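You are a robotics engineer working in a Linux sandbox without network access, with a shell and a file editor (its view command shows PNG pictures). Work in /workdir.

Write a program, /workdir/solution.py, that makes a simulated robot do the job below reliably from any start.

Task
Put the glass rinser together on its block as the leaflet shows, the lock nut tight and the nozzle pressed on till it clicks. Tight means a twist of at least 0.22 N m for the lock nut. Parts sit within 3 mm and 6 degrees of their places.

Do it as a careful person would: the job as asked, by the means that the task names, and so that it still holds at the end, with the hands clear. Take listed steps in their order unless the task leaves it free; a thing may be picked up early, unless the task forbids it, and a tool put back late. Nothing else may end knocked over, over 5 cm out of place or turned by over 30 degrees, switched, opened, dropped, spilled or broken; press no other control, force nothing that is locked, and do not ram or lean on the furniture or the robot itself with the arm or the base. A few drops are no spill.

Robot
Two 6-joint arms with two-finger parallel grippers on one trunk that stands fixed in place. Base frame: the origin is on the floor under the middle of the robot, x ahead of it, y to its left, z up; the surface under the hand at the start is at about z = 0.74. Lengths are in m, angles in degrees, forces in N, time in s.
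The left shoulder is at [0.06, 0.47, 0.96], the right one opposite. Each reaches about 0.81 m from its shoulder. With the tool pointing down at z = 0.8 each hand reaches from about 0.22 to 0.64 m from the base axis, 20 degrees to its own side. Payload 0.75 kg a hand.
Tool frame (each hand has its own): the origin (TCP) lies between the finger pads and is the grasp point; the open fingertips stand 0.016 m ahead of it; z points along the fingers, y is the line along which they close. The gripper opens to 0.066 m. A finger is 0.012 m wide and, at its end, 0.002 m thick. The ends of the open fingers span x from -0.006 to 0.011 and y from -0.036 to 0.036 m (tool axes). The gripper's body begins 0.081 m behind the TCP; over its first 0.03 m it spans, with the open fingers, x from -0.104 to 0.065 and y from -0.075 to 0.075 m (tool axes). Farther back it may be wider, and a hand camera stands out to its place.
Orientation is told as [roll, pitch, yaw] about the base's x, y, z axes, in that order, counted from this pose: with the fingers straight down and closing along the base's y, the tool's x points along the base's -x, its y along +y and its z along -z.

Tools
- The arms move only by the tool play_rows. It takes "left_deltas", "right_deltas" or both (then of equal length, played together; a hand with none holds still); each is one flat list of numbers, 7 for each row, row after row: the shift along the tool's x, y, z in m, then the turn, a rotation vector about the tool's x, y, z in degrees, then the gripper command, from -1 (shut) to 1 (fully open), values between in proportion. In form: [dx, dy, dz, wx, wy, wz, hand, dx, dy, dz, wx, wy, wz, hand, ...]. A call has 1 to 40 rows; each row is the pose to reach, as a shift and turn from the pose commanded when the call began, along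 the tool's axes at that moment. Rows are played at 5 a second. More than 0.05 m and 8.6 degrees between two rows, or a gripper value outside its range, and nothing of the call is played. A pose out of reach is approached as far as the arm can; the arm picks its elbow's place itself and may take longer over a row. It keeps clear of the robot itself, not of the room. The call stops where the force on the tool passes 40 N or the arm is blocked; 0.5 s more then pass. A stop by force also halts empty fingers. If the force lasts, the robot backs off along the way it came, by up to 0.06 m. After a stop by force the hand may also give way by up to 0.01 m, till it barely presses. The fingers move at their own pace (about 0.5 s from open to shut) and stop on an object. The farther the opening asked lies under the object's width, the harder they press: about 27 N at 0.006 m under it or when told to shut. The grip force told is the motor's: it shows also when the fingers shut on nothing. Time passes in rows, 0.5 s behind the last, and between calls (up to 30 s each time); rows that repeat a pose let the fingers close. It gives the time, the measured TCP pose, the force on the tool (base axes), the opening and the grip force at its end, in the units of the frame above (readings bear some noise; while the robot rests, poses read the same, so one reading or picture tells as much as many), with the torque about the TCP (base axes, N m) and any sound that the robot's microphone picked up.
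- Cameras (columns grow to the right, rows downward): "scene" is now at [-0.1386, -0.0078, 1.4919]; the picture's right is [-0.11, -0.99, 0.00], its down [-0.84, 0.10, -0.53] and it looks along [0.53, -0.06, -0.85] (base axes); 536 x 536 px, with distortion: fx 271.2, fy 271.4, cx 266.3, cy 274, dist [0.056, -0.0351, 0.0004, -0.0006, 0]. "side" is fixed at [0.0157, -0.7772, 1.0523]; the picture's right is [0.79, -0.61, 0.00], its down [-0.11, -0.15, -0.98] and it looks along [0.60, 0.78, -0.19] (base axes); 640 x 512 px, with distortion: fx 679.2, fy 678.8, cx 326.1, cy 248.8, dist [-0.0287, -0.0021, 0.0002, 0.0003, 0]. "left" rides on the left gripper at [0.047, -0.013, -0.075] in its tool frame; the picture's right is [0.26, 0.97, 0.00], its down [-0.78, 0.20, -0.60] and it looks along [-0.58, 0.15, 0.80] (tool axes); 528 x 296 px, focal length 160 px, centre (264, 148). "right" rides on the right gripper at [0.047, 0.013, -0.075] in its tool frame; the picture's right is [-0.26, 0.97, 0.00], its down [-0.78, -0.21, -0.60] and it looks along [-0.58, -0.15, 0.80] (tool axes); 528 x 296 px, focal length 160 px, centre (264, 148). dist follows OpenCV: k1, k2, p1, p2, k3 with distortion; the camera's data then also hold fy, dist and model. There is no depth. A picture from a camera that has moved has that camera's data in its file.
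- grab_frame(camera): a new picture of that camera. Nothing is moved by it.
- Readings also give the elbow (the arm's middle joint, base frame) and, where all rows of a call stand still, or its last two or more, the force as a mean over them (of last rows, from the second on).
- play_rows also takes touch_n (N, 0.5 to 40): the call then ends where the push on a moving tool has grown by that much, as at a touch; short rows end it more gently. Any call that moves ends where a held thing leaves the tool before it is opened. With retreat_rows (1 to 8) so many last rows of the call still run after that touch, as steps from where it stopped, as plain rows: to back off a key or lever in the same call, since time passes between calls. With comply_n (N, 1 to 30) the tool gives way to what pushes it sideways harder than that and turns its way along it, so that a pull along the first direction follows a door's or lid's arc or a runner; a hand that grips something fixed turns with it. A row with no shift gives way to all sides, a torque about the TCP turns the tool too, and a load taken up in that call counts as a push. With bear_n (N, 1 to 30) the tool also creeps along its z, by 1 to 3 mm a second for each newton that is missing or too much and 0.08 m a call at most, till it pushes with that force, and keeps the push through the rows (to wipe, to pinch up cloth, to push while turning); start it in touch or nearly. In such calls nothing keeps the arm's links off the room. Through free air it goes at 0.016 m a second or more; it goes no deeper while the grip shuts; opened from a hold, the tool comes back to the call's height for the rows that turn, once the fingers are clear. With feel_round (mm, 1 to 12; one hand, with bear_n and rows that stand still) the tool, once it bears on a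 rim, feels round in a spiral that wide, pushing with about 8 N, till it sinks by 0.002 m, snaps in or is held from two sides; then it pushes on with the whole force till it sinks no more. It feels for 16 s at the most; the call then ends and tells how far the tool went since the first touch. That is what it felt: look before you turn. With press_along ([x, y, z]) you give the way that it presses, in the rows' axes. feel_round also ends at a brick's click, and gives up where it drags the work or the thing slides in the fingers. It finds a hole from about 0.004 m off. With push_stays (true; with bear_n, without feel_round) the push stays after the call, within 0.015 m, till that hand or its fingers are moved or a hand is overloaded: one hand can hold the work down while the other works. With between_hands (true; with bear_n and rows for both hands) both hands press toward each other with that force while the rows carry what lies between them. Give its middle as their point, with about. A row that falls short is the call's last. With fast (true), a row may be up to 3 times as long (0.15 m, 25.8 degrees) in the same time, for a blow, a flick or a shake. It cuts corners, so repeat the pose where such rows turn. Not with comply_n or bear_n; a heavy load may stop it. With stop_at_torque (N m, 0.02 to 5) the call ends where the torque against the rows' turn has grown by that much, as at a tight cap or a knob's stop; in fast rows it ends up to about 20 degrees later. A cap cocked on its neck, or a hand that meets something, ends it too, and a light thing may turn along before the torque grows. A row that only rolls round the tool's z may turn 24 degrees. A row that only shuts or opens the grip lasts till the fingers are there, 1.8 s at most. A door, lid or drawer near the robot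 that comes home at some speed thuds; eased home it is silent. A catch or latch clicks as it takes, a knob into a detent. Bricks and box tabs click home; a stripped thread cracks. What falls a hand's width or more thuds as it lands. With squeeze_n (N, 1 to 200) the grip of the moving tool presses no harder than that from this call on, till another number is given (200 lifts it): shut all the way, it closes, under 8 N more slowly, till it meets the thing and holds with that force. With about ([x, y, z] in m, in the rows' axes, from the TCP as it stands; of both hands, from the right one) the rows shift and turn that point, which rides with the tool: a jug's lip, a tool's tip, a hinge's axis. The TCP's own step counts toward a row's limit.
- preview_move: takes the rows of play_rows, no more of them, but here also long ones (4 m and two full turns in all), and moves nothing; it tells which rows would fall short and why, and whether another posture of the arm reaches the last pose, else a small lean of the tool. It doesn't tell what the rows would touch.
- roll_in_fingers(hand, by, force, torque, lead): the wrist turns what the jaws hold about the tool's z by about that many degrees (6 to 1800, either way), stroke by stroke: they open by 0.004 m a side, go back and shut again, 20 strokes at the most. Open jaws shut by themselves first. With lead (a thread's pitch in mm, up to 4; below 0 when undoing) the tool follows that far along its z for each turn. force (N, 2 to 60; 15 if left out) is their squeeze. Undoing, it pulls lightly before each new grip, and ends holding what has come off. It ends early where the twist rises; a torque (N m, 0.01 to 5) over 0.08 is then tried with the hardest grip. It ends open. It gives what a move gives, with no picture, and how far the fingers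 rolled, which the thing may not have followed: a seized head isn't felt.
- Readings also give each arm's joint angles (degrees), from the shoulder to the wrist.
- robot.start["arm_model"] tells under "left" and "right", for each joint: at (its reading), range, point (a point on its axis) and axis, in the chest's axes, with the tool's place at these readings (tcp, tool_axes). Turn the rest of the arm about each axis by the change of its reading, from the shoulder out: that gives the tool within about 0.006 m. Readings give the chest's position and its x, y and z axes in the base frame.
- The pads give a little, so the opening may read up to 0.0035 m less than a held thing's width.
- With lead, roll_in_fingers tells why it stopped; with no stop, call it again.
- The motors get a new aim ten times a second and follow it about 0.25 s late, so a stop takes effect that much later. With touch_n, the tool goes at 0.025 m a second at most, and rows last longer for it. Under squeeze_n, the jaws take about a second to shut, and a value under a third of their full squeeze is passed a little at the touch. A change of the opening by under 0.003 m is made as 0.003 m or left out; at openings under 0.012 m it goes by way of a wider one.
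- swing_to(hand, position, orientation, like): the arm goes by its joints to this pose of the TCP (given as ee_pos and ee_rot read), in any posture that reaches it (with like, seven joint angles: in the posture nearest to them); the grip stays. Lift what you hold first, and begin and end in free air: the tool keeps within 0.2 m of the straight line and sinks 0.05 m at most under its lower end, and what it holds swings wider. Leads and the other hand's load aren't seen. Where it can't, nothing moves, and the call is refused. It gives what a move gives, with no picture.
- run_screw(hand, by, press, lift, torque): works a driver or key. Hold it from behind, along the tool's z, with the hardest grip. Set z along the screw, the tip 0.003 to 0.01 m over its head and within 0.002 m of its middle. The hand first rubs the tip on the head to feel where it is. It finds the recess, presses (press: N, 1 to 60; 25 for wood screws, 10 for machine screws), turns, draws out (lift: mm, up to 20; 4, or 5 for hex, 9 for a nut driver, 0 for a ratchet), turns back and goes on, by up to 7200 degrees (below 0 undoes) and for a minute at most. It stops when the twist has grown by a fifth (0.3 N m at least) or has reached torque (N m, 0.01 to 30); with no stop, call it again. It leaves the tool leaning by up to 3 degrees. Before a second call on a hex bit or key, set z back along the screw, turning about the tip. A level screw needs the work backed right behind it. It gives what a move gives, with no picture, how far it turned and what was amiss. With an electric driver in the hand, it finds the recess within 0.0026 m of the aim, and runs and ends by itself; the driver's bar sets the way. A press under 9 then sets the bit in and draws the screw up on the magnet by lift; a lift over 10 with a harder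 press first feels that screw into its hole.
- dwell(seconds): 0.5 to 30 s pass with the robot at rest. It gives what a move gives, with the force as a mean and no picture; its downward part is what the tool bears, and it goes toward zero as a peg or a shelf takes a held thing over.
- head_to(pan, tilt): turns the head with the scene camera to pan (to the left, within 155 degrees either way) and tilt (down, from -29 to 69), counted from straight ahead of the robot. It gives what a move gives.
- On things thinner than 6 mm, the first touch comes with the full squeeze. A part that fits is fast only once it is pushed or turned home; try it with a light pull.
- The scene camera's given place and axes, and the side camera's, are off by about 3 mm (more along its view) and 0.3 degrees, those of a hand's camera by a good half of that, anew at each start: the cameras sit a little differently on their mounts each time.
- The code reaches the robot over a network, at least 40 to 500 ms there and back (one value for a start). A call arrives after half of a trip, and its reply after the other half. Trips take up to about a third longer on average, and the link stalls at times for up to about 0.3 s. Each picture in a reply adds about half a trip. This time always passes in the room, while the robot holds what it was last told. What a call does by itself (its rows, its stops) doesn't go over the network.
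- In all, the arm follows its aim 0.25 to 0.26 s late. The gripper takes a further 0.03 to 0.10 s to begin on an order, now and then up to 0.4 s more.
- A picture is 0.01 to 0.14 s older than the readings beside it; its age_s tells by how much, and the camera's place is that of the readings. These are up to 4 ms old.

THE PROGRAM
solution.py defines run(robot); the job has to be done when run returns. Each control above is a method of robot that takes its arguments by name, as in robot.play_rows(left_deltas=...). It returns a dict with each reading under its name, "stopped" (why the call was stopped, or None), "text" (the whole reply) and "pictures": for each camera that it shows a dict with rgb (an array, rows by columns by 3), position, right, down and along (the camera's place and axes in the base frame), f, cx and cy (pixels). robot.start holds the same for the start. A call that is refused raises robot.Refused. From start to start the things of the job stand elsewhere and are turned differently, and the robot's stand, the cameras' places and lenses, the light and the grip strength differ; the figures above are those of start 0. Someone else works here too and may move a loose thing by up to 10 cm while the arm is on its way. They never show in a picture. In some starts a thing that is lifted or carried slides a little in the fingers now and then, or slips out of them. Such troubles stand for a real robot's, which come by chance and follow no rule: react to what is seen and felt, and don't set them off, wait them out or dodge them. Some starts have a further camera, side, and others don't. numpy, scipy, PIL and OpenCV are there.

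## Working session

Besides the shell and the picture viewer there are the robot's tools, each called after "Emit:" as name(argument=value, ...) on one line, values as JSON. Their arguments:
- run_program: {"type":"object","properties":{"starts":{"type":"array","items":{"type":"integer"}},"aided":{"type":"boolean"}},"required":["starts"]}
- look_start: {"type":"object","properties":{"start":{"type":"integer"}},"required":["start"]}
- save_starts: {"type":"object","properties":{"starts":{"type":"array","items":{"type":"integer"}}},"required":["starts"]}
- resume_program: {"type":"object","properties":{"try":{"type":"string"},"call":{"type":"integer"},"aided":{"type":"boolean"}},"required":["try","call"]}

Start 0 reads:
time_s: 0.0
left_ee_pos: [0.3434, 0.0786, 1.0039]
left_ee_rot: [1.0, 0.8, -0.3]
left_contact_force: [-0.1, -0.1, 0.1]
left_moment: [0.02, -0.03, 0.03]
left_grip_width: 0.066
left_finger_force: 0.1
left_joint angles: [54.1, 26.7, 0.0, 62.9, 0.1, 91.7, 53.7]
left_elbow: [0.17, 0.318, 1.2009]
right_ee_pos: [0.3169, -0.1567, 1.022]
right_ee_rot: [-0.9, 0.8, 0.3]
right_contact_force: [0.9, 0.2, 0.4]
right_moment: [-0.01, -0.01, 0.02]
right_grip_width: 0.066
right_finger_force: 0.0
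right_joint angles: [50.6, 9.9, 0.0, 84.6, 0.1, 86.7, 50.3]
right_elbow: [0.1299, -0.385, 1.245]
chest position: [-0.0, -0.0002, 0.96]
chest axes: [[1.0, 0.0, 0.0], [0.0, 1.0, 0.0], [0.0, 0.0, 1.0]]
head pan, tilt: [-6.5, 58.1]
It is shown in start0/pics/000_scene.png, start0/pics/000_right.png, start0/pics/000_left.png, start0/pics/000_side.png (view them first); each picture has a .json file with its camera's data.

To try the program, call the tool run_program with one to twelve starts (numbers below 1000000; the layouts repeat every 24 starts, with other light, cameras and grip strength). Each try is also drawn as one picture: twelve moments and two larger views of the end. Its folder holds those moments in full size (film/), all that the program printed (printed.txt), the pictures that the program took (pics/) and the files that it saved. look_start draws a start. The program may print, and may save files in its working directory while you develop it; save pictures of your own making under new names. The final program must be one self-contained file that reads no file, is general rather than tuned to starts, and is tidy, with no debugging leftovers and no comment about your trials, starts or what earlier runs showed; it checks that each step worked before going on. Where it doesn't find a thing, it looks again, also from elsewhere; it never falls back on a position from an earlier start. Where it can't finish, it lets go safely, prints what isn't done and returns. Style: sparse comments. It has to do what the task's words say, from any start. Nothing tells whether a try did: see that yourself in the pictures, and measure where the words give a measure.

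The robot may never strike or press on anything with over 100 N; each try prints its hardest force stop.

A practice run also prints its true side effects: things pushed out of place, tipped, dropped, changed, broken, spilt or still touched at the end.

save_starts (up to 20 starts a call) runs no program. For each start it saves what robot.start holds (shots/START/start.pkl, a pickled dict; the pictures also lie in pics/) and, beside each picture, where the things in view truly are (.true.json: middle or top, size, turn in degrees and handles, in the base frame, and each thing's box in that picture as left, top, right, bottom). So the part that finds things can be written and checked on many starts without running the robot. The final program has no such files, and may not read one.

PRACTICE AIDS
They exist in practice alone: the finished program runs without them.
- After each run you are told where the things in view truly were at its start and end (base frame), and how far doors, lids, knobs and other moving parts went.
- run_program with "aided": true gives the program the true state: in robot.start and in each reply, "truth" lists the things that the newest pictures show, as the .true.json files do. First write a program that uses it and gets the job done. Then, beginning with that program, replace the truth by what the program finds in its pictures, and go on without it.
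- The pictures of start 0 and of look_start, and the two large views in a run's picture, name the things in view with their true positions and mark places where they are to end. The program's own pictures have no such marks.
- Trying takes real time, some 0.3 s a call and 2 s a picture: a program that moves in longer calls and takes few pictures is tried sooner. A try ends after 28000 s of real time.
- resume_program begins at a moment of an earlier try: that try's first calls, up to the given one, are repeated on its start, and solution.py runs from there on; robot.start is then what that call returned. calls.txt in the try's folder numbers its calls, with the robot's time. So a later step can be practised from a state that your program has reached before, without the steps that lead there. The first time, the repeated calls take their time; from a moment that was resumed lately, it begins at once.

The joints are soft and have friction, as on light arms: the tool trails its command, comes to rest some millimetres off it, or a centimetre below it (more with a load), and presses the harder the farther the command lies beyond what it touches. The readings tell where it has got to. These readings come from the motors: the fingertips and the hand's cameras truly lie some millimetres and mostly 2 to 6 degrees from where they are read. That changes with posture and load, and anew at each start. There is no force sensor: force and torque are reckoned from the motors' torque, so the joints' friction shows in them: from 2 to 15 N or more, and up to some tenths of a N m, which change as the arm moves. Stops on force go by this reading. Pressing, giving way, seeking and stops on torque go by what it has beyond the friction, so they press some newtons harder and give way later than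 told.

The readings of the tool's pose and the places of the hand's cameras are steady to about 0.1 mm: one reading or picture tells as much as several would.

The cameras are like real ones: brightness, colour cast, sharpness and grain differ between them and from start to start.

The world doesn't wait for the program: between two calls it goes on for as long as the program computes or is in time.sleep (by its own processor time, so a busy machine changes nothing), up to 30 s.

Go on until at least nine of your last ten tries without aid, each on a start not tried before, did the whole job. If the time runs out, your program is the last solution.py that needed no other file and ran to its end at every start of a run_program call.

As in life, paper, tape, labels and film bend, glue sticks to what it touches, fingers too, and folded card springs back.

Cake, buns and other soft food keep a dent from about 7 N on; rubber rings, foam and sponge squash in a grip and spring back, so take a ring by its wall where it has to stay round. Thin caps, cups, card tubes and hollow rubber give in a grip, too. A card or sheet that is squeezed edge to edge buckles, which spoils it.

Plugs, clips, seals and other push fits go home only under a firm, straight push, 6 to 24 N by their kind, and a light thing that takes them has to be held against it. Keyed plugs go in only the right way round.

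```bash
cd /workdir; ls -laR . | head -60; for f in start0/pics/*.json; do echo $f; cat $f; echo; done; nproc; free -g; python3 -c "import cv2, numpy, scipy; print(cv2.__version__, numpy.__version__, scipy.__version__)"
```

```text
.:
total 16
drwxr-xr-x  4 agent agent 4096 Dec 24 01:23 .
drwxr-xr-x 22 root  root  4096 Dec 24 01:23 ..
drwxr-xr-x  2 agent agent 4096 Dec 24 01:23 pics
drwxr-xr-x  3 agent agent 4096 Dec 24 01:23 start0

./pics:
total 8
drwxr-xr-x 2 agent agent 4096 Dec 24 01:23 .
drwxr-xr-x 4 agent agent 4096 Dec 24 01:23 ..

./start0:
total 12
drwxr-xr-x 3 agent agent 4096 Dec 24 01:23 .
drwxr-xr-x 4 agent agent 4096 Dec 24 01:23 ..
drwxr-xr-x 2 agent agent 4096 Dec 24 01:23 pics

./start0/pics:
total 1312
drwxr-xr-x 2 agent agent   4096 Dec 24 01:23 .
drwxr-xr-x 3 agent agent   4096 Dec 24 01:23 ..
-rw-r--r-- 1 agent agent    198 Jan  1  1970 000_left.json
-rw-r--r-- 1 agent agent 222855 Jan  1  1970 000_left.png
-rw-r--r-- 1 agent agent    199 Jan  1  1970 000_right.json
-rw-r--r-- 1 agent agent 203204 Jan  1  1970 000_right.png
-rw-r--r-- 1 agent agent    279 Jan  1  1970 000_scene.json
-rw-r--r-- 1 agent agent 405006 Jan  1  1970 000_scene.png
-rw-r--r-- 1 agent agent    276 Jan  1  1970 000_side.json
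-rw-r--r-- 1 agent agent 479780 Jan  1  1970 000_side.png
start0/pics/000_left.json
{"position": [0.2977, 0.0647, 1.0793], "right": [-0.2508, 0.9678, 0.0213], "down": [0.7857, 0.1906, 0.5886], "along": [0.5656, 0.1644, -0.8081], "f": 160.0, "cx": 264.0, "cy": 148.0, "age_s": 0.104}
start0/pics/000_right.json
{"position": [0.2711, -0.1433, 1.0976], "right": [0.2503, 0.968, -0.0192], "down": [0.786, -0.1916, 0.5877], "along": [0.5653, -0.1622, -0.8089], "f": 160.0, "cx": 264.0, "cy": 148.0, "age_s": 0.115}
start0/pics/000_scene.json
{"position": [-0.1386, -0.0078, 1.4919], "right": [-0.1125, -0.9937, 0.0], "down": [-0.8433, 0.0954, -0.5289], "along": [0.5255, -0.0595, -0.8487], "f": 271.2, "cx": 266.3, "cy": 274.0, "fy": 271.4, "dist": [0.056, -0.0351, 0.0004, -0.0006, 0], "model": "radial", "age_s": 0.121}
start0/pics/000_side.json
{"position": [0.0157, -0.7772, 1.0523], "right": [0.7935, -0.6085, 0.0], "down": [-0.113, -0.1473, -0.9826], "along": [0.598, 0.7797, -0.1857], "f": 679.2, "cx": 326.1, "cy": 248.8, "fy": 678.8, "dist": [-0.0287, -0.0021, 0.0002, 0.0003, 0], "model": "radial", "age_s": 0.133}
2
               total        used        free      shared  buff/cache   available
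Mem:               3           0           3           0           0           3
Swap:              0           0           0
4.12.0 2.3.5 1.16.1
```

View /workdir/start0/pics/000_scene.png

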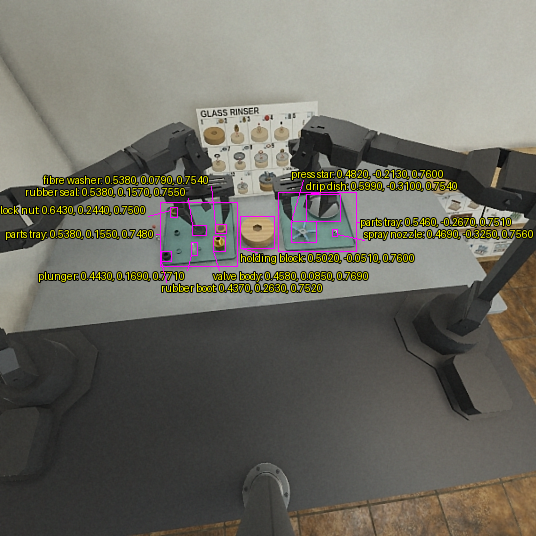

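View /workdir/start0/pics/000_right.png

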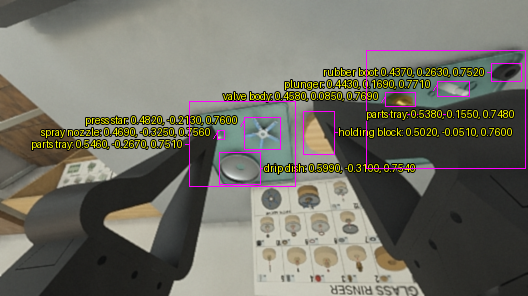

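View /workdir/start0/pics/000_left.png

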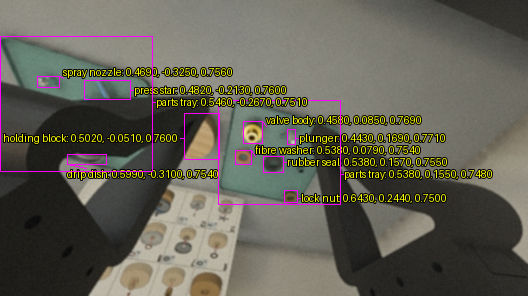

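View /workdir/start0/pics/000_side.png

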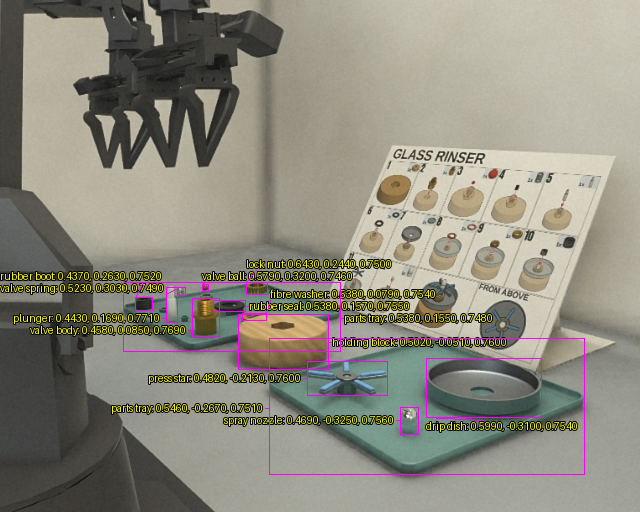

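Emit:
save_starts(starts=[0,1,2,3,4,5,6,7,8,9,10,11,12,13,14,15,16,17,18,19])

```text
shots/0: start.pkl, pics/000_scene.true.json, pics/000_right.true.json, pics/000_left.true.json, pics/000_side.true.json
shots/1: start.pkl, pics/000_scene.true.json, pics/000_right.true.json, pics/000_left.true.json, pics/000_side.true.json
shots/2: start.pkl, pics/000_scene.true.json, pics/000_right.true.json, pics/000_left.true.json, pics/000_side.true.json
shots/3: start.pkl, pics/000_scene.true.json, pics/000_right.true.json, pics/000_left.true.json, pics/000_side.true.json
shots/4: start.pkl, pics/000_scene.true.json, pics/000_right.true.json, pics/000_left.true.json, pics/000_side.true.json
shots/5: start.pkl, pics/000_scene.true.json, pics/000_right.true.json, pics/000_left.true.json, pics/000_side.true.json
shots/6: start.pkl, pics/000_scene.true.json, pics/000_right.true.json, pics/000_left.true.json, pics/000_side.true.json
shots/7: start.pkl, pics/000_scene.true.json, pics/000_right.true.json, pics/000_left.true.json, pics/000_side.true.json
shots/8: start.pkl, pics/000_scene.true.json, pics/000_right.true.json, pics/000_left.true.json, pics/000_side.true.json
shots/9: start.pkl, pics/000_scene.true.json, pics/000_right.true.json, pics/000_left.true.json, pics/000_side.true.json
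shots/10: start.pkl, pics/000_scene.true.json, pics/000_right.true.json, pics/000_left.true.json, pics/000_side.true.json
shots/11: start.pkl, pics/000_scene.true.json, pics/000_right.true.json, pics/000_left.true.json, pics/000_side.true.json
shots/12: start.pkl, pics/000_scene.true.json, pics/000_right.true.json, pics/000_left.true.json, pics/000_side.true.json
shots/13: start.pkl, pics/000_scene.true.json, pics/000_right.true.json, pics/000_left.true.json, pics/000_side.true.json
shots/14: start.pkl, pics/000_scene.true.json, pics/000_right.true.json, pics/000_left.true.json, pics/000_side.true.json
shots/15: start.pkl, pics/000_scene.true.json, pics/000_right.true.json, pics/000_left.true.json, pics/000_side.true.json
shots/16: start.pkl, pics/000_scene.true.json, pics/000_right.true.json, pics/000_left.true.json, pics/000_side.true.json
shots/17: start.pkl, pics/000_scene.true.json, pics/000_right.true.json, pics/000_left.true.json, pics/000_side.true.json
shots/18: start.pkl, pics/000_scene.true.json, pics/000_right.true.json, pics/000_left.true.json, pics/000_side.true.json
shots/19: start.pkl, pics/000_scene.true.json, pics/000_right.true.json, pics/000_left.true.json, pics/000_side.true.json
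```

Emit:
save_starts(starts=[20,21,22,23])

```text
shots/20: start.pkl, pics/000_scene.true.json, pics/000_right.true.json, pics/000_left.true.json, pics/000_side.true.json
shots/21: start.pkl, pics/000_scene.true.json, pics/000_right.true.json, pics/000_left.true.json, pics/000_side.true.json
shots/22: start.pkl, pics/000_scene.true.json, pics/000_right.true.json, pics/000_left.true.json, pics/000_side.true.json
shots/23: start.pkl, pics/000_scene.true.json, pics/000_right.true.json, pics/000_left.true.json, pics/000_side.true.json
```

```bash
cd /workdir; ls -R shots/0; cat shots/0/pics/000_side.true.json; echo; python3 -c "
import pickle
d=pickle.load(open('shots/0/start.pkl','rb'))
for k,v in d.items():
    if k=='pictures':
        for c,p in v.items(): print(c,{a:(b if a!='rgb' else b.shape) for a,b in p.items()})
    else: print(k,':',v)
"
```

```text
shots/0:
pics
start.pkl

shots/0/pics:
000_left.json
000_left.png
000_left.true.json
000_right.json
000_right.png
000_right.true.json
000_scene.json
000_scene.png
000_scene.true.json
000_side.json
000_side.png
000_side.true.json
{"time_s": 0.0, "things": [{"name": "holding block", "centre": [0.502, -0.051, 0.76], "size": [0.12, 0.12, 0.04], "yaw": -92.0, "tilt": 0, "foot_top_z": [0.74, 0.78], "box": [238, 314, 328, 369]}, {"name": "valve body", "centre": [0.458, 0.085, 0.769], "size": [0.04, 0.04, 0.05], "yaw": -90.0, "tilt": 0, "foot_top_z": [0.744, 0.794], "box": [192, 298, 219, 336]}, {"name": "valve ball", "centre": [0.579, 0.32, 0.746], "size": [0.012, 0.012, 0.012], "yaw": -176.0, "tilt": 0, "foot_top_z": [0.74, 0.752], "box": [202, 284, 208, 291]}, {"name": "valve spring", "centre": [0.523, 0.303, 0.749], "size": [0.012, 0.012, 0.018], "yaw": -96.0, "tilt": 0, "foot_top_z": [0.74, 0.758], "box": [177, 287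, 185, 295]}, {"name": "plunger", "centre": [0.443, 0.169, 0.771], "size": [0.014, 0.014, 0.054], "yaw": 10.0, "tilt": 0, "foot_top_z": [0.744, 0.798], "box": [166, 287, 177, 322]}, {"name": "rubber seal", "centre": [0.538, 0.157, 0.755], "size": [0.05, 0.048, 0.004], "yaw": -90.0, "tilt": 0, "foot_top_z": [0.753, 0.757], "box": [213, 300, 245, 311]}, {"name": "drip dish", "centre": [0.599, -0.31, 0.754], "size": [0.127, 0.127, 0.02], "yaw": -92.0, "tilt": 0, "foot_top_z": [0.744, 0.764], "box": [426, 358, 541, 417]}, {"name": "fibre washer", "centre": [0.538, 0.079, 0.754], "size": [0.04, 0.038, 0.003], "yaw": -90.0, "tilt": 0, "foot_top_z": [0.753, 0.756], "box": [242, 313, 266, 320]}, {"name": "rubber boot", "centre": [0.437, 0.263, 0.752], "size": [0.027, 0.025, 0.016], "yaw": -60.0, "tilt": 0, "foot_top_z": [0.744, 0.76], "box": [135, 297, 152, 310]}, {"name": "press star", "centre": [0.482, -0.213, 0.76], "size": [0.089, 0.094, 0.008], "yaw": -92.0, "tilt": 0, "foot_top_z": [0.756, 0.764], "box": [307, 361, 387, 395]}, {"name": "lock nut", "centre": [0.643, 0.244, 0.75], "size": [0.038, 0.036, 0.012], "yaw": -95.0, "tilt": 0, "foot_top_z": [0.744, 0.756], "box": [246, 282, 267, 294]}, {"name": "spray nozzle", "centre": [0.469, -0.325, 0.756], "size": [0.017, 0.017, 0.024], "yaw": -92.0, "tilt": 0, "foot_top_z": [0.744, 0.768], "box": [400, 407, 418, 434]}, {"name": "parts tray", "centre": [0.538, 0.155, 0.748], "size": [0.25, 0.27, 0.016], "yaw": -90.0, "tilt": 0, "foot_top_z": [0.74, 0.756], "box": [123, 282, 340, 351]}, {"name": "parts tray", "centre": [0.546, -0.267, 0.751], "size": [0.25, 0.27, 0.023], "yaw": -92.0, "tilt": 0, "foot_top_z": [0.74, 0.763], "box": [269, 338, 584, 474]}]}
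stopped : None
text : time_s: 0.0
left_ee_pos: [0.3434, 0.0786, 1.0039]
left_ee_rot: [1.0, 0.8, -0.3]
left_contact_force: [-0.1, -0.1, 0.1]
left_moment: [0.02, -0.03, 0.03]
left_grip_width: 0.066
left_finger_force: 0.1
left_joint angles: [54.1, 26.7, 0.0, 62.9, 0.1, 91.7, 53.7]
left_elbow: [0.17, 0.318, 1.2009]
right_ee_pos: [0.3169, -0.1567, 1.022]
right_ee_rot: [-0.9, 0.8, 0.3]
right_contact_force: [0.9, 0.2, 0.4]
right_moment: [-0.01, -0.01, 0.02]
right_grip_width: 0.066
right_finger_force: 0.0
right_joint angles: [50.6, 9.9, 0.0, 84.6, 0.1, 86.7, 50.3]
right_elbow: [0.1299, -0.385, 1.245]
chest position: [-0.0, -0.0002, 0.96]
chest axes: [[1.0, 0.0, 0.0], [0.0, 1.0, 0.0], [0.0, 0.0, 1.0]]
head pan, tilt: [-6.5, 58.1]
time_s : 0.0
left_ee_pos : [0.3434, 0.0786, 1.0039]
left_ee_rot : [1.0, 0.8, -0.3]
left_contact_force : [-0.1, -0.1, 0.1]
left_moment : [0.02, -0.03, 0.03]
left_grip_width : 0.066
left_finger_force : 0.1
left_joint angles : [54.1, 26.7, 0.0, 62.9, 0.1, 91.7, 53.7]
left_elbow : [0.17, 0.318, 1.2009]
right_ee_pos : [0.3169, -0.1567, 1.022]
right_ee_rot : [-0.9, 0.8, 0.3]
right_contact_force : [0.9, 0.2, 0.4]
right_moment : [-0.01, -0.01, 0.02]
right_grip_width : 0.066
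right_finger_force : 0.0
right_joint angles : [50.6, 9.9, 0.0, 84.6, 0.1, 86.7, 50.3]
right_elbow : [0.1299, -0.385, 1.245]
chest position : [-0.0, -0.0002, 0.96]
chest axes : [[1.0, 0.0, 0.0], [0.0, 1.0, 0.0], [0.0, 0.0, 1.0]]
head pan, tilt : [-6.5, 58.1]
scene {'position': array([-0.1386, -0.0078,  1.4919]), 'right': array([-0.1125, -0.9937,  0.    ]), 'down': array([-0.8433,  0.0954, -0.5289]), 'along': array([ 0.5255, -0.0595, -0.8487]), 'f': 271.2, 'cx': 266.3, 'cy': 274.0, 'fy': 271.4, 'dist': array([ 0.056 , -0.0351,  0.0004, -0.0006,  0.    ]), 'model': 'radial', 'age_s': 0.121, 'rgb': (536, 536, 3)}
right {'position': array([ 0.2711, -0.1433,  1.0976]), 'right': array([ 0.2503,  0.968 , -0.0192]), 'down': array([ 0.786 , -0.1916,  0.5877]), 'along': array([ 0.5653, -0.1622, -0.8089]), 'f': 160.0, 'cx': 264.0, 'cy': 148.0, 'age_s': 0.115, 'rgb': (296, 528, 3)}
left {'position': array([0.2977, 0.0647, 1.0793]), 'right': array([-0.2508,  0.9678,  0.0213]), 'down': array([0.7857, 0.1906, 0.5886]), 'along': array([ 0.5656,  0.1644, -0.8081]), 'f': 160.0, 'cx': 264.0, 'cy': 148.0, 'age_s': 0.104, 'rgb': (296, 528, 3)}
side {'position': array([ 0.0157, -0.7772,  1.0523]), 'right': array([ 0.7935, -0.6085,  0.    ]), 'down': array([-0.113 , -0.1473, -0.9826]), 'along': array([ 0.598 ,  0.7797, -0.1857]), 'f': 679.2, 'cx': 326.1, 'cy': 248.8, 'fy': 678.8, 'dist': array([-0.0287, -0.0021,  0.0002,  0.0003,  0.    ]), 'model': 'radial', 'age_s': 0.133, 'rgb': (512, 640, 3)}
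arm_model : {'left': {'at': [54.08, 26.69, 0.0, 62.89, 0.05, 91.75, 53.72], 'range': [[-175.0, 175.0], [-104.0, 70.0], [0.0, 0.0], [2.0, 178.0], [-175.0, 175.0], [-105.0, 126.0], [-175.0, 175.0]], 'point': [[0.06, 0.47, -0.0481], [0.06, 0.47, 0.0], [0.06, 0.47, 0.0], [0.1703, 0.3178, 0.2413], [0.2876, 0.1558, 0.2427], [0.3463, 0.0748, 0.2435], [0.3448, 0.0767, 0.1387]], 'axis': [[0.0, 0.0, -1.0], [0.8099, 0.5866, 0.0], [0.0, 0.0, 0.0], [0.8099, 0.5866, 0.0], [-0.5866, 0.8098, -0.0073], [0.8099, 0.5866, -0.0009], [0.0143, -0.0183, 0.9997]], 'slides': [False, False, False, False, False, False, False], 'tcp': [0.3435, 0.0785, 0.0438], 'tool_axes': [[-0.9999, 0.0053, 0.0136], [0.0056, 0.9998, 0.0182], [-0.0135, 0.0183, -0.9997]]}, 'right': {'at': [50.62, 9.92, 0.0, 84.58, 0.09, 86.73, 50.29], 'range': [[-175.0, 175.0], [-104.0, 70.0], [0.0, 0.0], [2.0, 178.0], [-175.0, 175.0], [-105.0, 126.0], [-175.0, 175.0]], 'point': [[0.06, -0.47, -0.048], [0.06, -0.47, 0.0], [0.06, -0.47, 0.0], [0.13, -0.3847, 0.2853], [0.2565, -0.2306, 0.2696], [0.3198, -0.1536, 0.2617], [0.3182, -0.1552, 0.157]], 'axis': [[0.0, 0.0, 1.0], [-0.7729, 0.6345, 0.0], [0.0, 0.0, 0.0], [-0.7729, 0.6345, 0.0], [0.6326, 0.7705, -0.0784], [-0.7728, 0.6346, 0.0016], [-0.0148, -0.0155, -0.9998]], 'slides': [False, False, False, False, False, False, False], 'tcp': [0.3169, -0.1567, 0.062], 'tool_axes': [[-0.9999, -0.0047, 0.0141], [-0.0049, 0.9999, -0.0154], [-0.014, -0.0155, -0.9998]]}}
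```

```bash
cd /workdir; mkdir -p dev; cat > dev/truths.py <<'E'
import json,glob,pickle,sys
def truth(s):
    T={}
    for f in sorted(glob.glob(f'/workdir/shots/{s}/pics/*.true.json')):
        for t in json.load(open(f))['things']:
            n=t['name']
            if n=='parts tray': n+= 'L' if t['centre'][1]>0 else 'R'
            T[n]=t
    return T
if __name__=='__main__':
  for s in range(24):
    T=truth(s)
    d=pickle.load(open(f'/workdir/shots/{s}/start.pkl','rb'))
    print('---',s,d['left_ee_pos'],d['right_ee_pos'],d['head pan, tilt'],d['chest position'], d['pictures']['side']['position'])
    for n in sorted(T):
        t=T[n]; print('  ',n.ljust(14),t['centre'],t['size'],t['yaw'],t['tilt'],t['foot_top_z'], {k:v for k,v in t.items() if k not in('name','centre','size','yaw','tilt','foot_top_z','box')} or '')
E
python3 dev/truths.py | head -130
```

```text
--- 0 [0.3434, 0.0786, 1.0039] [0.3169, -0.1567, 1.022] [-6.5, 58.1] [-0.0, -0.0002, 0.96] [ 0.0157 -0.7772  1.0523]
   drip dish      [0.599, -0.31, 0.754] [0.127, 0.127, 0.02] -92.0 0 [0.744, 0.764] 
   fibre washer   [0.538, 0.079, 0.754] [0.04, 0.038, 0.003] -90.0 0 [0.753, 0.756] 
   holding block  [0.502, -0.051, 0.76] [0.12, 0.12, 0.04] -92.0 0 [0.74, 0.78] 
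   lock nut       [0.643, 0.244, 0.75] [0.038, 0.036, 0.012] -95.0 0 [0.744, 0.756] 
   parts trayL    [0.538, 0.155, 0.748] [0.25, 0.27, 0.016] -90.0 0 [0.74, 0.756] 
   parts trayR    [0.546, -0.267, 0.751] [0.25, 0.27, 0.023] -92.0 0 [0.74, 0.763] 
   plunger        [0.443, 0.169, 0.771] [0.014, 0.014, 0.054] 10.0 0 [0.744, 0.798] 
   press star     [0.482, -0.213, 0.76] [0.089, 0.094, 0.008] -92.0 0 [0.756, 0.764] 
   rubber boot    [0.437, 0.263, 0.752] [0.027, 0.025, 0.016] -60.0 0 [0.744, 0.76] 
   rubber seal    [0.538, 0.157, 0.755] [0.05, 0.048, 0.004] -90.0 0 [0.753, 0.757] 
   spray nozzle   [0.469, -0.325, 0.756] [0.017, 0.017, 0.024] -92.0 0 [0.744, 0.768] 
   valve ball     [0.579, 0.32, 0.746] [0.012, 0.012, 0.012] -176.0 0 [0.74, 0.752] 
   valve body     [0.458, 0.085, 0.769] [0.04, 0.04, 0.05] -90.0 0 [0.744, 0.794] 
   valve spring   [0.523, 0.303, 0.749] [0.012, 0.012, 0.018] -96.0 0 [0.74, 0.758] 
--- 1 [0.3185, 0.1542, 1.0156] [0.3357, -0.1085, 1.0206] [13.9, 57.2] [-0.0002, -0.0001, 0.9598] [ 0.0521 -0.666   1.1105]
   drip dish      [0.594, -0.199, 0.754] [0.127, 0.127, 0.02] -88.0 0 [0.744, 0.764] 
   fibre washer   [0.538, 0.179, 0.754] [0.04, 0.038, 0.003] -90.0 0 [0.753, 0.756] 
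   holding block  [0.511, 0.049, 0.76] [0.12, 0.12, 0.04] -92.0 0 [0.74, 0.78] 
   lock nut       [0.579, 0.339, 0.75] [0.038, 0.036, 0.012] -144.0 0 [0.744, 0.756] 
   parts trayL    [0.538, 0.255, 0.748] [0.25, 0.27, 0.016] -90.0 0 [0.74, 0.756] 
   parts trayR    [0.538, -0.162, 0.751] [0.25, 0.27, 0.023] -88.0 0 [0.74, 0.763] 
   plunger        [0.423, 0.304, 0.771] [0.014, 0.014, 0.054] 132.0 0 [0.744, 0.798] 
   press star     [0.47, -0.113, 0.76] [0.089, 0.094, 0.008] -88.0 0 [0.756, 0.764] 
   rubber boot    [0.396, 0.396, 0.748] [0.027, 0.025, 0.016] 135.0 0 [0.74, 0.756] 
   rubber seal    [0.538, 0.257, 0.755] [0.05, 0.048, 0.004] -90.0 0 [0.753, 0.757] 
   spray nozzle   [0.465, -0.225, 0.756] [0.017, 0.017, 0.024] -88.0 0 [0.744, 0.768] 
   valve ball     [0.582, 0.268, 0.75] [0.012, 0.012, 0.012] -23.0 0 [0.744, 0.756] 
   valve body     [0.477, 0.183, 0.769] [0.04, 0.04, 0.05] -56.0 0 [0.744, 0.794] 
   valve spring   [0.558, 0.424, 0.749] [0.012, 0.012, 0.018] 87.0 0 [0.74, 0.758] 
--- 2 [0.3667, 0.201, 1.0443] [0.3791, -0.1744, 0.9992] [11.3, 55.2] [0.0, 0.0002, 0.9602] [ 0.0071 -1.002   1.1999]
   drip dish      [0.599, -0.169, 0.754] [0.127, 0.127, 0.02] -89.0 0 [0.744, 0.764] 
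   fibre washer   [0.538, 0.229, 0.754] [0.04, 0.038, 0.003] -90.0 0 [0.753, 0.756] 
   holding block  [0.483, 0.09, 0.76] [0.12, 0.12, 0.04] 11.0 0 [0.74, 0.78] 
   lock nut       [0.468, 0.47, 0.746] [0.038, 0.036, 0.012] -30.0 0 [0.74, 0.752] 
   parts trayL    [0.538, 0.305, 0.748] [0.25, 0.27, 0.016] -90.0 0 [0.74, 0.756] 
   parts trayR    [0.544, -0.13, 0.751] [0.25, 0.27, 0.023] -89.0 0 [0.74, 0.763] 
   plunger        [0.653, 0.234, 0.771] [0.014, 0.014, 0.054] -23.0 0 [0.744, 0.798] 
   press star     [0.477, -0.079, 0.76] [0.089, 0.094, 0.008] -89.0 0 [0.756, 0.764] 
   rubber boot    [0.643, 0.324, 0.752] [0.027, 0.025, 0.016] -95.0 0 [0.744, 0.76] 
   rubber seal    [0.538, 0.307, 0.755] [0.05, 0.048, 0.004] -90.0 0 [0.753, 0.757] 
   spray nozzle   [0.47, -0.191, 0.756] [0.017, 0.017, 0.024] -89.0 0 [0.744, 0.768] 
   valve ball     [0.495, 0.394, 0.75] [0.012, 0.012, 0.012] 151.0 0 [0.744, 0.756] 
   valve body     [0.591, 0.405, 0.769] [0.04, 0.04, 0.05] 143.0 0 [0.744, 0.794] 
   valve spring   [0.447, 0.243, 0.753] [0.012, 0.012, 0.018] 145.0 0 [0.744, 0.762] 
--- 3 [0.3299, 0.1273, 1.0324] [0.3244, -0.1401, 1.0517] [1.0, 40.4] [-0.0001, 0.0, 0.9601] [ 0.1706 -0.7235  1.1812]
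   drip dish      [0.601, -0.216, 0.754] [0.127, 0.127, 0.02] -87.0 0 [0.744, 0.764] 
   fibre washer   [0.538, 0.179, 0.754] [0.04, 0.038, 0.003] -90.0 0 [0.753, 0.756] 
   holding block  [0.462, 0.035, 0.76] [0.12, 0.12, 0.04] -88.0 0 [0.74, 0.78] 
   lock nut       [0.616, 0.423, 0.746] [0.038, 0.036, 0.012] 20.0 0 [0.74, 0.752] 
   parts trayL    [0.538, 0.255, 0.748] [0.25, 0.27, 0.016] -90.0 0 [0.74, 0.756] 
   parts trayR    [0.544, -0.178, 0.751] [0.25, 0.27, 0.023] -87.0 0 [0.74, 0.763] 
   plunger        [0.61, 0.367, 0.771] [0.014, 0.014, 0.054] 166.0 0 [0.744, 0.798] 
   press star     [0.476, -0.13, 0.76] [0.089, 0.094, 0.008] -87.0 0 [0.756, 0.764] 
   rubber boot    [0.449, 0.419, 0.748] [0.027, 0.025, 0.016] -179.0 0 [0.74, 0.756] 
   rubber seal    [0.538, 0.257, 0.755] [0.05, 0.048, 0.004] -90.0 0 [0.753, 0.757] 
   spray nozzle   [0.472, -0.242, 0.756] [0.017, 0.017, 0.024] -87.0 0 [0.744, 0.768] 
   valve ball     [0.44, 0.286, 0.75] [0.012, 0.012, 0.012] 61.0 0 [0.744, 0.756] 
   valve body     [0.629, 0.265, 0.769] [0.04, 0.04, 0.05] 142.0 0 [0.744, 0.794] 
   valve spring   [0.613, 0.202, 0.753] [0.012, 0.012, 0.018] -159.0 0 [0.744, 0.762] 
--- 4 [0.302, 0.1856, 1.0776] [0.2782, -0.0756, 1.0713] [5.8, 52.5] [-0.0001, -0.0001, 0.9599] [ 0.1812 -0.6707  1.1821]
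   drip dish      [0.593, -0.165, 0.754] [0.127, 0.127, 0.02] -90.0 0 [0.744, 0.764] 
   fibre washer   [0.538, 0.229, 0.754] [0.04, 0.038, 0.003] -90.0 0 [0.753, 0.756] 
   holding block  [0.529, 0.097, 0.76] [0.12, 0.12, 0.04] 100.0 0 [0.74, 0.78] 
   lock nut       [0.608, 0.277, 0.75] [0.038, 0.036, 0.012] 61.0 0 [0.744, 0.756] 
   parts trayL    [0.538, 0.305, 0.748] [0.25, 0.27, 0.016] -90.0 0 [0.74, 0.756] 
   parts trayR    [0.538, -0.125, 0.751] [0.25, 0.27, 0.023] -90.0 0 [0.74, 0.763] 
   plunger        [0.611, 0.34, 0.771] [0.014, 0.014, 0.054] -175.0 0 [0.744, 0.798] 
   press star     [0.472, -0.073, 0.76] [0.089, 0.094, 0.008] -90.0 0 [0.756, 0.764] 
   rubber boot    [0.472, 0.468, 0.748] [0.027, 0.025, 0.016] -173.0 0 [0.74, 0.756] 
   rubber seal    [0.538, 0.307, 0.755] [0.05, 0.048, 0.004] -90.0 0 [0.753, 0.757] 
   spray nozzle   [0.463, -0.185, 0.756] [0.017, 0.017, 0.024] -90.0 0 [0.744, 0.768] 
   valve ball     [0.417, 0.315, 0.75] [0.012, 0.012, 0.012] 58.0 0 [0.744, 0.756] 
   valve body     [0.439, 0.231, 0.769] [0.04, 0.04, 0.05] -18.0 0 [0.744, 0.794] 
   valve spring   [0.498, 0.405, 0.753] [0.012, 0.012, 0.018] -155.0 0 [0.744, 0.762] 
--- 5 [0.3179, 0.1564, 1.0468] [0.3279, -0.1303, 1.0075] [10.1, 49.3] [-0.0001, -0.0, 0.96] [ 0.3214 -0.7675  1.0988]
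   drip dish      [0.593, -0.206, 0.754] [0.127, 0.127, 0.02] -91.0 0 [0.744, 0.764] 
   fibre washer   [0.538, 0.179, 0.754] [0.04, 0.038, 0.003] -90.0 0 [0.753, 0.756] 
   holding block  [0.513, 0.04, 0.76] [0.12, 0.12, 0.04] -90.0 0 [0.74, 0.78] 
   lock nut       [0.63, 0.317, 0.75] [0.038, 0.036, 0.012] 158.0 0 [0.744, 0.756] 
   parts trayL    [0.538, 0.255, 0.748] [0.25, 0.27, 0.016] -90.0 0 [0.74, 0.756] 
   parts trayR    [0.539, -0.165, 0.751] [0.25, 0.27, 0.023] -91.0 0 [0.74, 0.763] 
   plunger        [0.499, 0.428, 0.767] [0.014, 0.014, 0.054] -4.0 0 [0.74, 0.794] 
   press star     [0.474, -0.112, 0.76] [0.089, 0.094, 0.008] -91.0 0 [0.756, 0.764] 
   rubber boot    [0.556, 0.424, 0.748] [0.027, 0.025, 0.016] -40.0 0 [0.74, 0.756] 
   rubber seal    [0.538, 0.257, 0.755] [0.05, 0.048, 0.004] -90.0 0 [0.753, 0.757] 
   spray nozzle   [0.462, -0.223, 0.756] [0.017, 0.017, 0.024] -91.0 0 [0.744, 0.768] 
   valve ball     [0.478, 0.184, 0.75] [0.012, 0.012, 0.012] 66.0 0 [0.744, 0.756] 
   valve body     [0.488, 0.326, 0.769] [0.04, 0.04, 0.05] 147.0 0 [0.744, 0.794] 
   valve spring   [0.664, 0.255, 0.753] [0.012, 0.012, 0.018] 102.0 0 [0.744, 0.762] 
--- 6 [0.3625, 0.2081, 1.0499] [0.331, -0.1221, 0.9937] [8.6, 39.8] [-0.0, -0.0001, 0.96] [ 0.1804 -0.6966  1.1333]
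   drip dish      [0.593, -0.165, 0.754] [0.127, 0.127, 0.02] -90.0 0 [0.744, 0.764] 
   fibre washer   [0.538, 0.229, 0.754] [0.04, 0.038, 0.003] -90.0 0 [0.753, 0.756] 
   holding block  [0.492, 0.081, 0.76] [0.12, 0.12, 0.04] -92.0 0 [0.74, 0.78] 
   lock nut       [0.619, 0.404, 0.75] [0.038, 0.036, 0.012] 137.0 0 [0.744, 0.756] 
   parts trayL    [0.538, 0.305, 0.748] [0.25, 0.27, 0.016] -90.0 0 [0.74, 0.756] 
   parts trayR    [0.538, -0.125, 0.751] [0.25, 0.27, 0.023] -90.0 0 [0.74, 0.763] 
   plunger        [0.419, 0.438, 0.767] [0.014, 0.014, 0.054] 61.0 0 [0.74, 0.794] 
   press star     [0.472, -0.073, 0.76] [0.089, 0.094, 0.008] -90.0 0 [0.756, 0.764] 
   rubber boot    [0.472, 0.462, 0.748] [0.027, 0.025, 0.016] 42.0 0 [0.74, 0.756] 
   rubber seal    [0.538, 0.307, 0.755] [0.05, 0.048, 0.004] -90.0 0 [0.753, 0.757] 
   spray nozzle   [0.463, -0.185, 0.756] [0.017, 0.017, 0.024] -90.0 0 [0.744, 0.768] 
   valve ball     [0.645, 0.462, 0.746] [0.012, 0.012, 0.012] 81.0 0 [0.74, 0.752] 
   valve body     [0.458, 0.235, 0.769] [0.04, 0.04, 0.05] -90.0 0 [0.744, 0.794] 
   valve spring   [0.647, 0.293, 0.753] [0.012, 0.012, 0.018] 119.0 0 [0.744, 0.762] 
--- 7 [0.3368, 0.1058, 0.9861] [0.3096, -0.1709, 1.0756] [-6.7, 51.0] [-0.0, -0.0, 0.9599] [ 0.2714 -0.8627  1.1106]
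   drip dish      [0.598, -0.307, 0.754] [0.127, 0.127, 0.02] -89.0 0 [0.744, 0.764] 
   fibre washer   [0.538, 0.079, 0.754] [0.04, 0.038, 0.003] -90.0 0 [0.753, 0.756] 
   holding block  [0.487, -0.058, 0.76] [0.12, 0.12, 0.04] -83.0 0 [0.74, 0.78] 
   lock nut       [0.449, 0.182, 0.75] [0.038, 0.036, 0.012] -9.0 0 [0.744, 0.756] 
   parts trayL    [0.538, 0.155, 0.748] [0.25, 0.27, 0.016] -90.0 0 [0.74, 0.756] 
   parts trayR    [0.542, -0.268, 0.751] [0.25, 0.27, 0.023] -89.0 0 [0.74, 0.763] 
   plunger        [0.417, 0.243, 0.771] [0.014, 0.014, 0.054] -34.0 0 [0.744, 0.798] 
   press star     [0.475, -0.218, 0.76] [0.089, 0.094, 0.008] -89.0 0 [0.756, 0.764] 
   rubber boot    [0.537, 0.317, 0.748] [0.027, 0.025, 0.016] 24.0 0 [0.74, 0.756] 
   rubber seal    [0.538, 0.157, 0.755] [0.05, 0.048, 0.004] -90.0 0 [0.753, 0.757] 
   spray nozzle   [0.468, -0.33, 0.756] [0.017, 0.017, 0.024] -89.0 0 [0.744, 0.768] 
   valve ball     [0.62, 0.266, 0.75] [0.012, 0.012, 0.012] 92.0 0 [0.744, 0.756] 
   valve body     [0.423, 0.098, 0.769] [0.04, 0.04, 0.05] -154.0 0 [0.744, 0.794] 
   valve spring   [0.458, 0.299, 0.746] [0.012, 0.012, 0.018] 175.0 90 [0.738, 0.754] 
--- 8 [0.3688, 0.1942, 0.9868] [0.3144, -0.1613, 1.055] [10.7, 60.5] [0.0, -0.0, 0.9599] [ 0.1501 -0.7503  1.0784]
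   drip dish      [0.594, -0.215, 0.754] [0.127, 0.127, 0.02] -85.0 0 [0.744, 0.764] 
   fibre washer   [0.538, 0.179, 0.754] [0.04, 0.038, 0.003] -90.0 0 [0.753, 0.756] 
   holding block  [0.503, 0.034, 0.76] [0.12, 0.12, 0.04] -92.0 0 [0.74, 0.78] 
   lock nut       [0.647, 0.3, 0.75] [0.038, 0.036, 0.012] -84.0 0 [0.744, 0.756] 
   parts trayL    [0.538, 0.255, 0.748] [0.25, 0.27, 0.016] -90.0 0 [0.74, 0.756] 
   parts trayR    [0.536, -0.18, 0.751] [0.25, 0.27, 0.023] -85.0 0 [0.74, 0.763] 
   plunger        [0.508, 0.332, 0.771] [0.014, 0.014, 0.054] -113.0 0 [0.744, 0.798] 
   press star     [0.466, -0.135, 0.76] [0.089, 0.094, 0.008] -85.0 0 [0.756, 0.764] 
   rubber boot    [0.592, 0.331, 0.752] [0.027, 0.025, 0.016] 14.0 0 [0.744, 0.76] Traceback (most recent call last):
  File "/workdir/dev/truths.py", line 16, in <module>
    t=T[n]; print('  ',n.ljust(14),t['centre'],t['size'],t['yaw'],t['tilt'],t['foot_top_z'], {k:v for k,v in t.items() if k not in('name','centre','size','yaw','tilt','foot_top_z','box')} or '')
            ~~~~~^^^^^^^^^^^^^^^^^^^^^^^^^^^^^^^^^^^^^^^^^^^^^^^^^^^^^^^^^^^^^^^^^^^^^^^^^^^^^^^^^^^^^^^^^^^^^^^^^^^^^^^^^^^^^^^^^^^^^^^^^^^^^^^^^^^^^^^^^^^^^^^^^^^^^^^^^^^^^^^^^^^^^^^^^^^^^^^^^
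BrokenPipeError: [Errno 32] Broken pipe
```

```bash
cd /workdir; python3 -c "
import cv2,numpy as np
ims=[cv2.imread(f'shots/{s}/pics/000_side.png') for s in range(12)]
ims=[cv2.resize(i,(500,400),interpolation=cv2.INTER_AREA) for i in ims]
cv2.imwrite('dev/m.png',np.vstack([np.hstack(ims[i*4:i*4+4]) for i in range(3)]))
im=cv2.imread('shots/0/pics/000_side.png')[130:390,330:630]
cv2.imwrite('dev/l.png',cv2.resize(im,None,fx=4,fy=4,interpolation=cv2.INTER_CUBIC))
"
```

```text
(no output)
```

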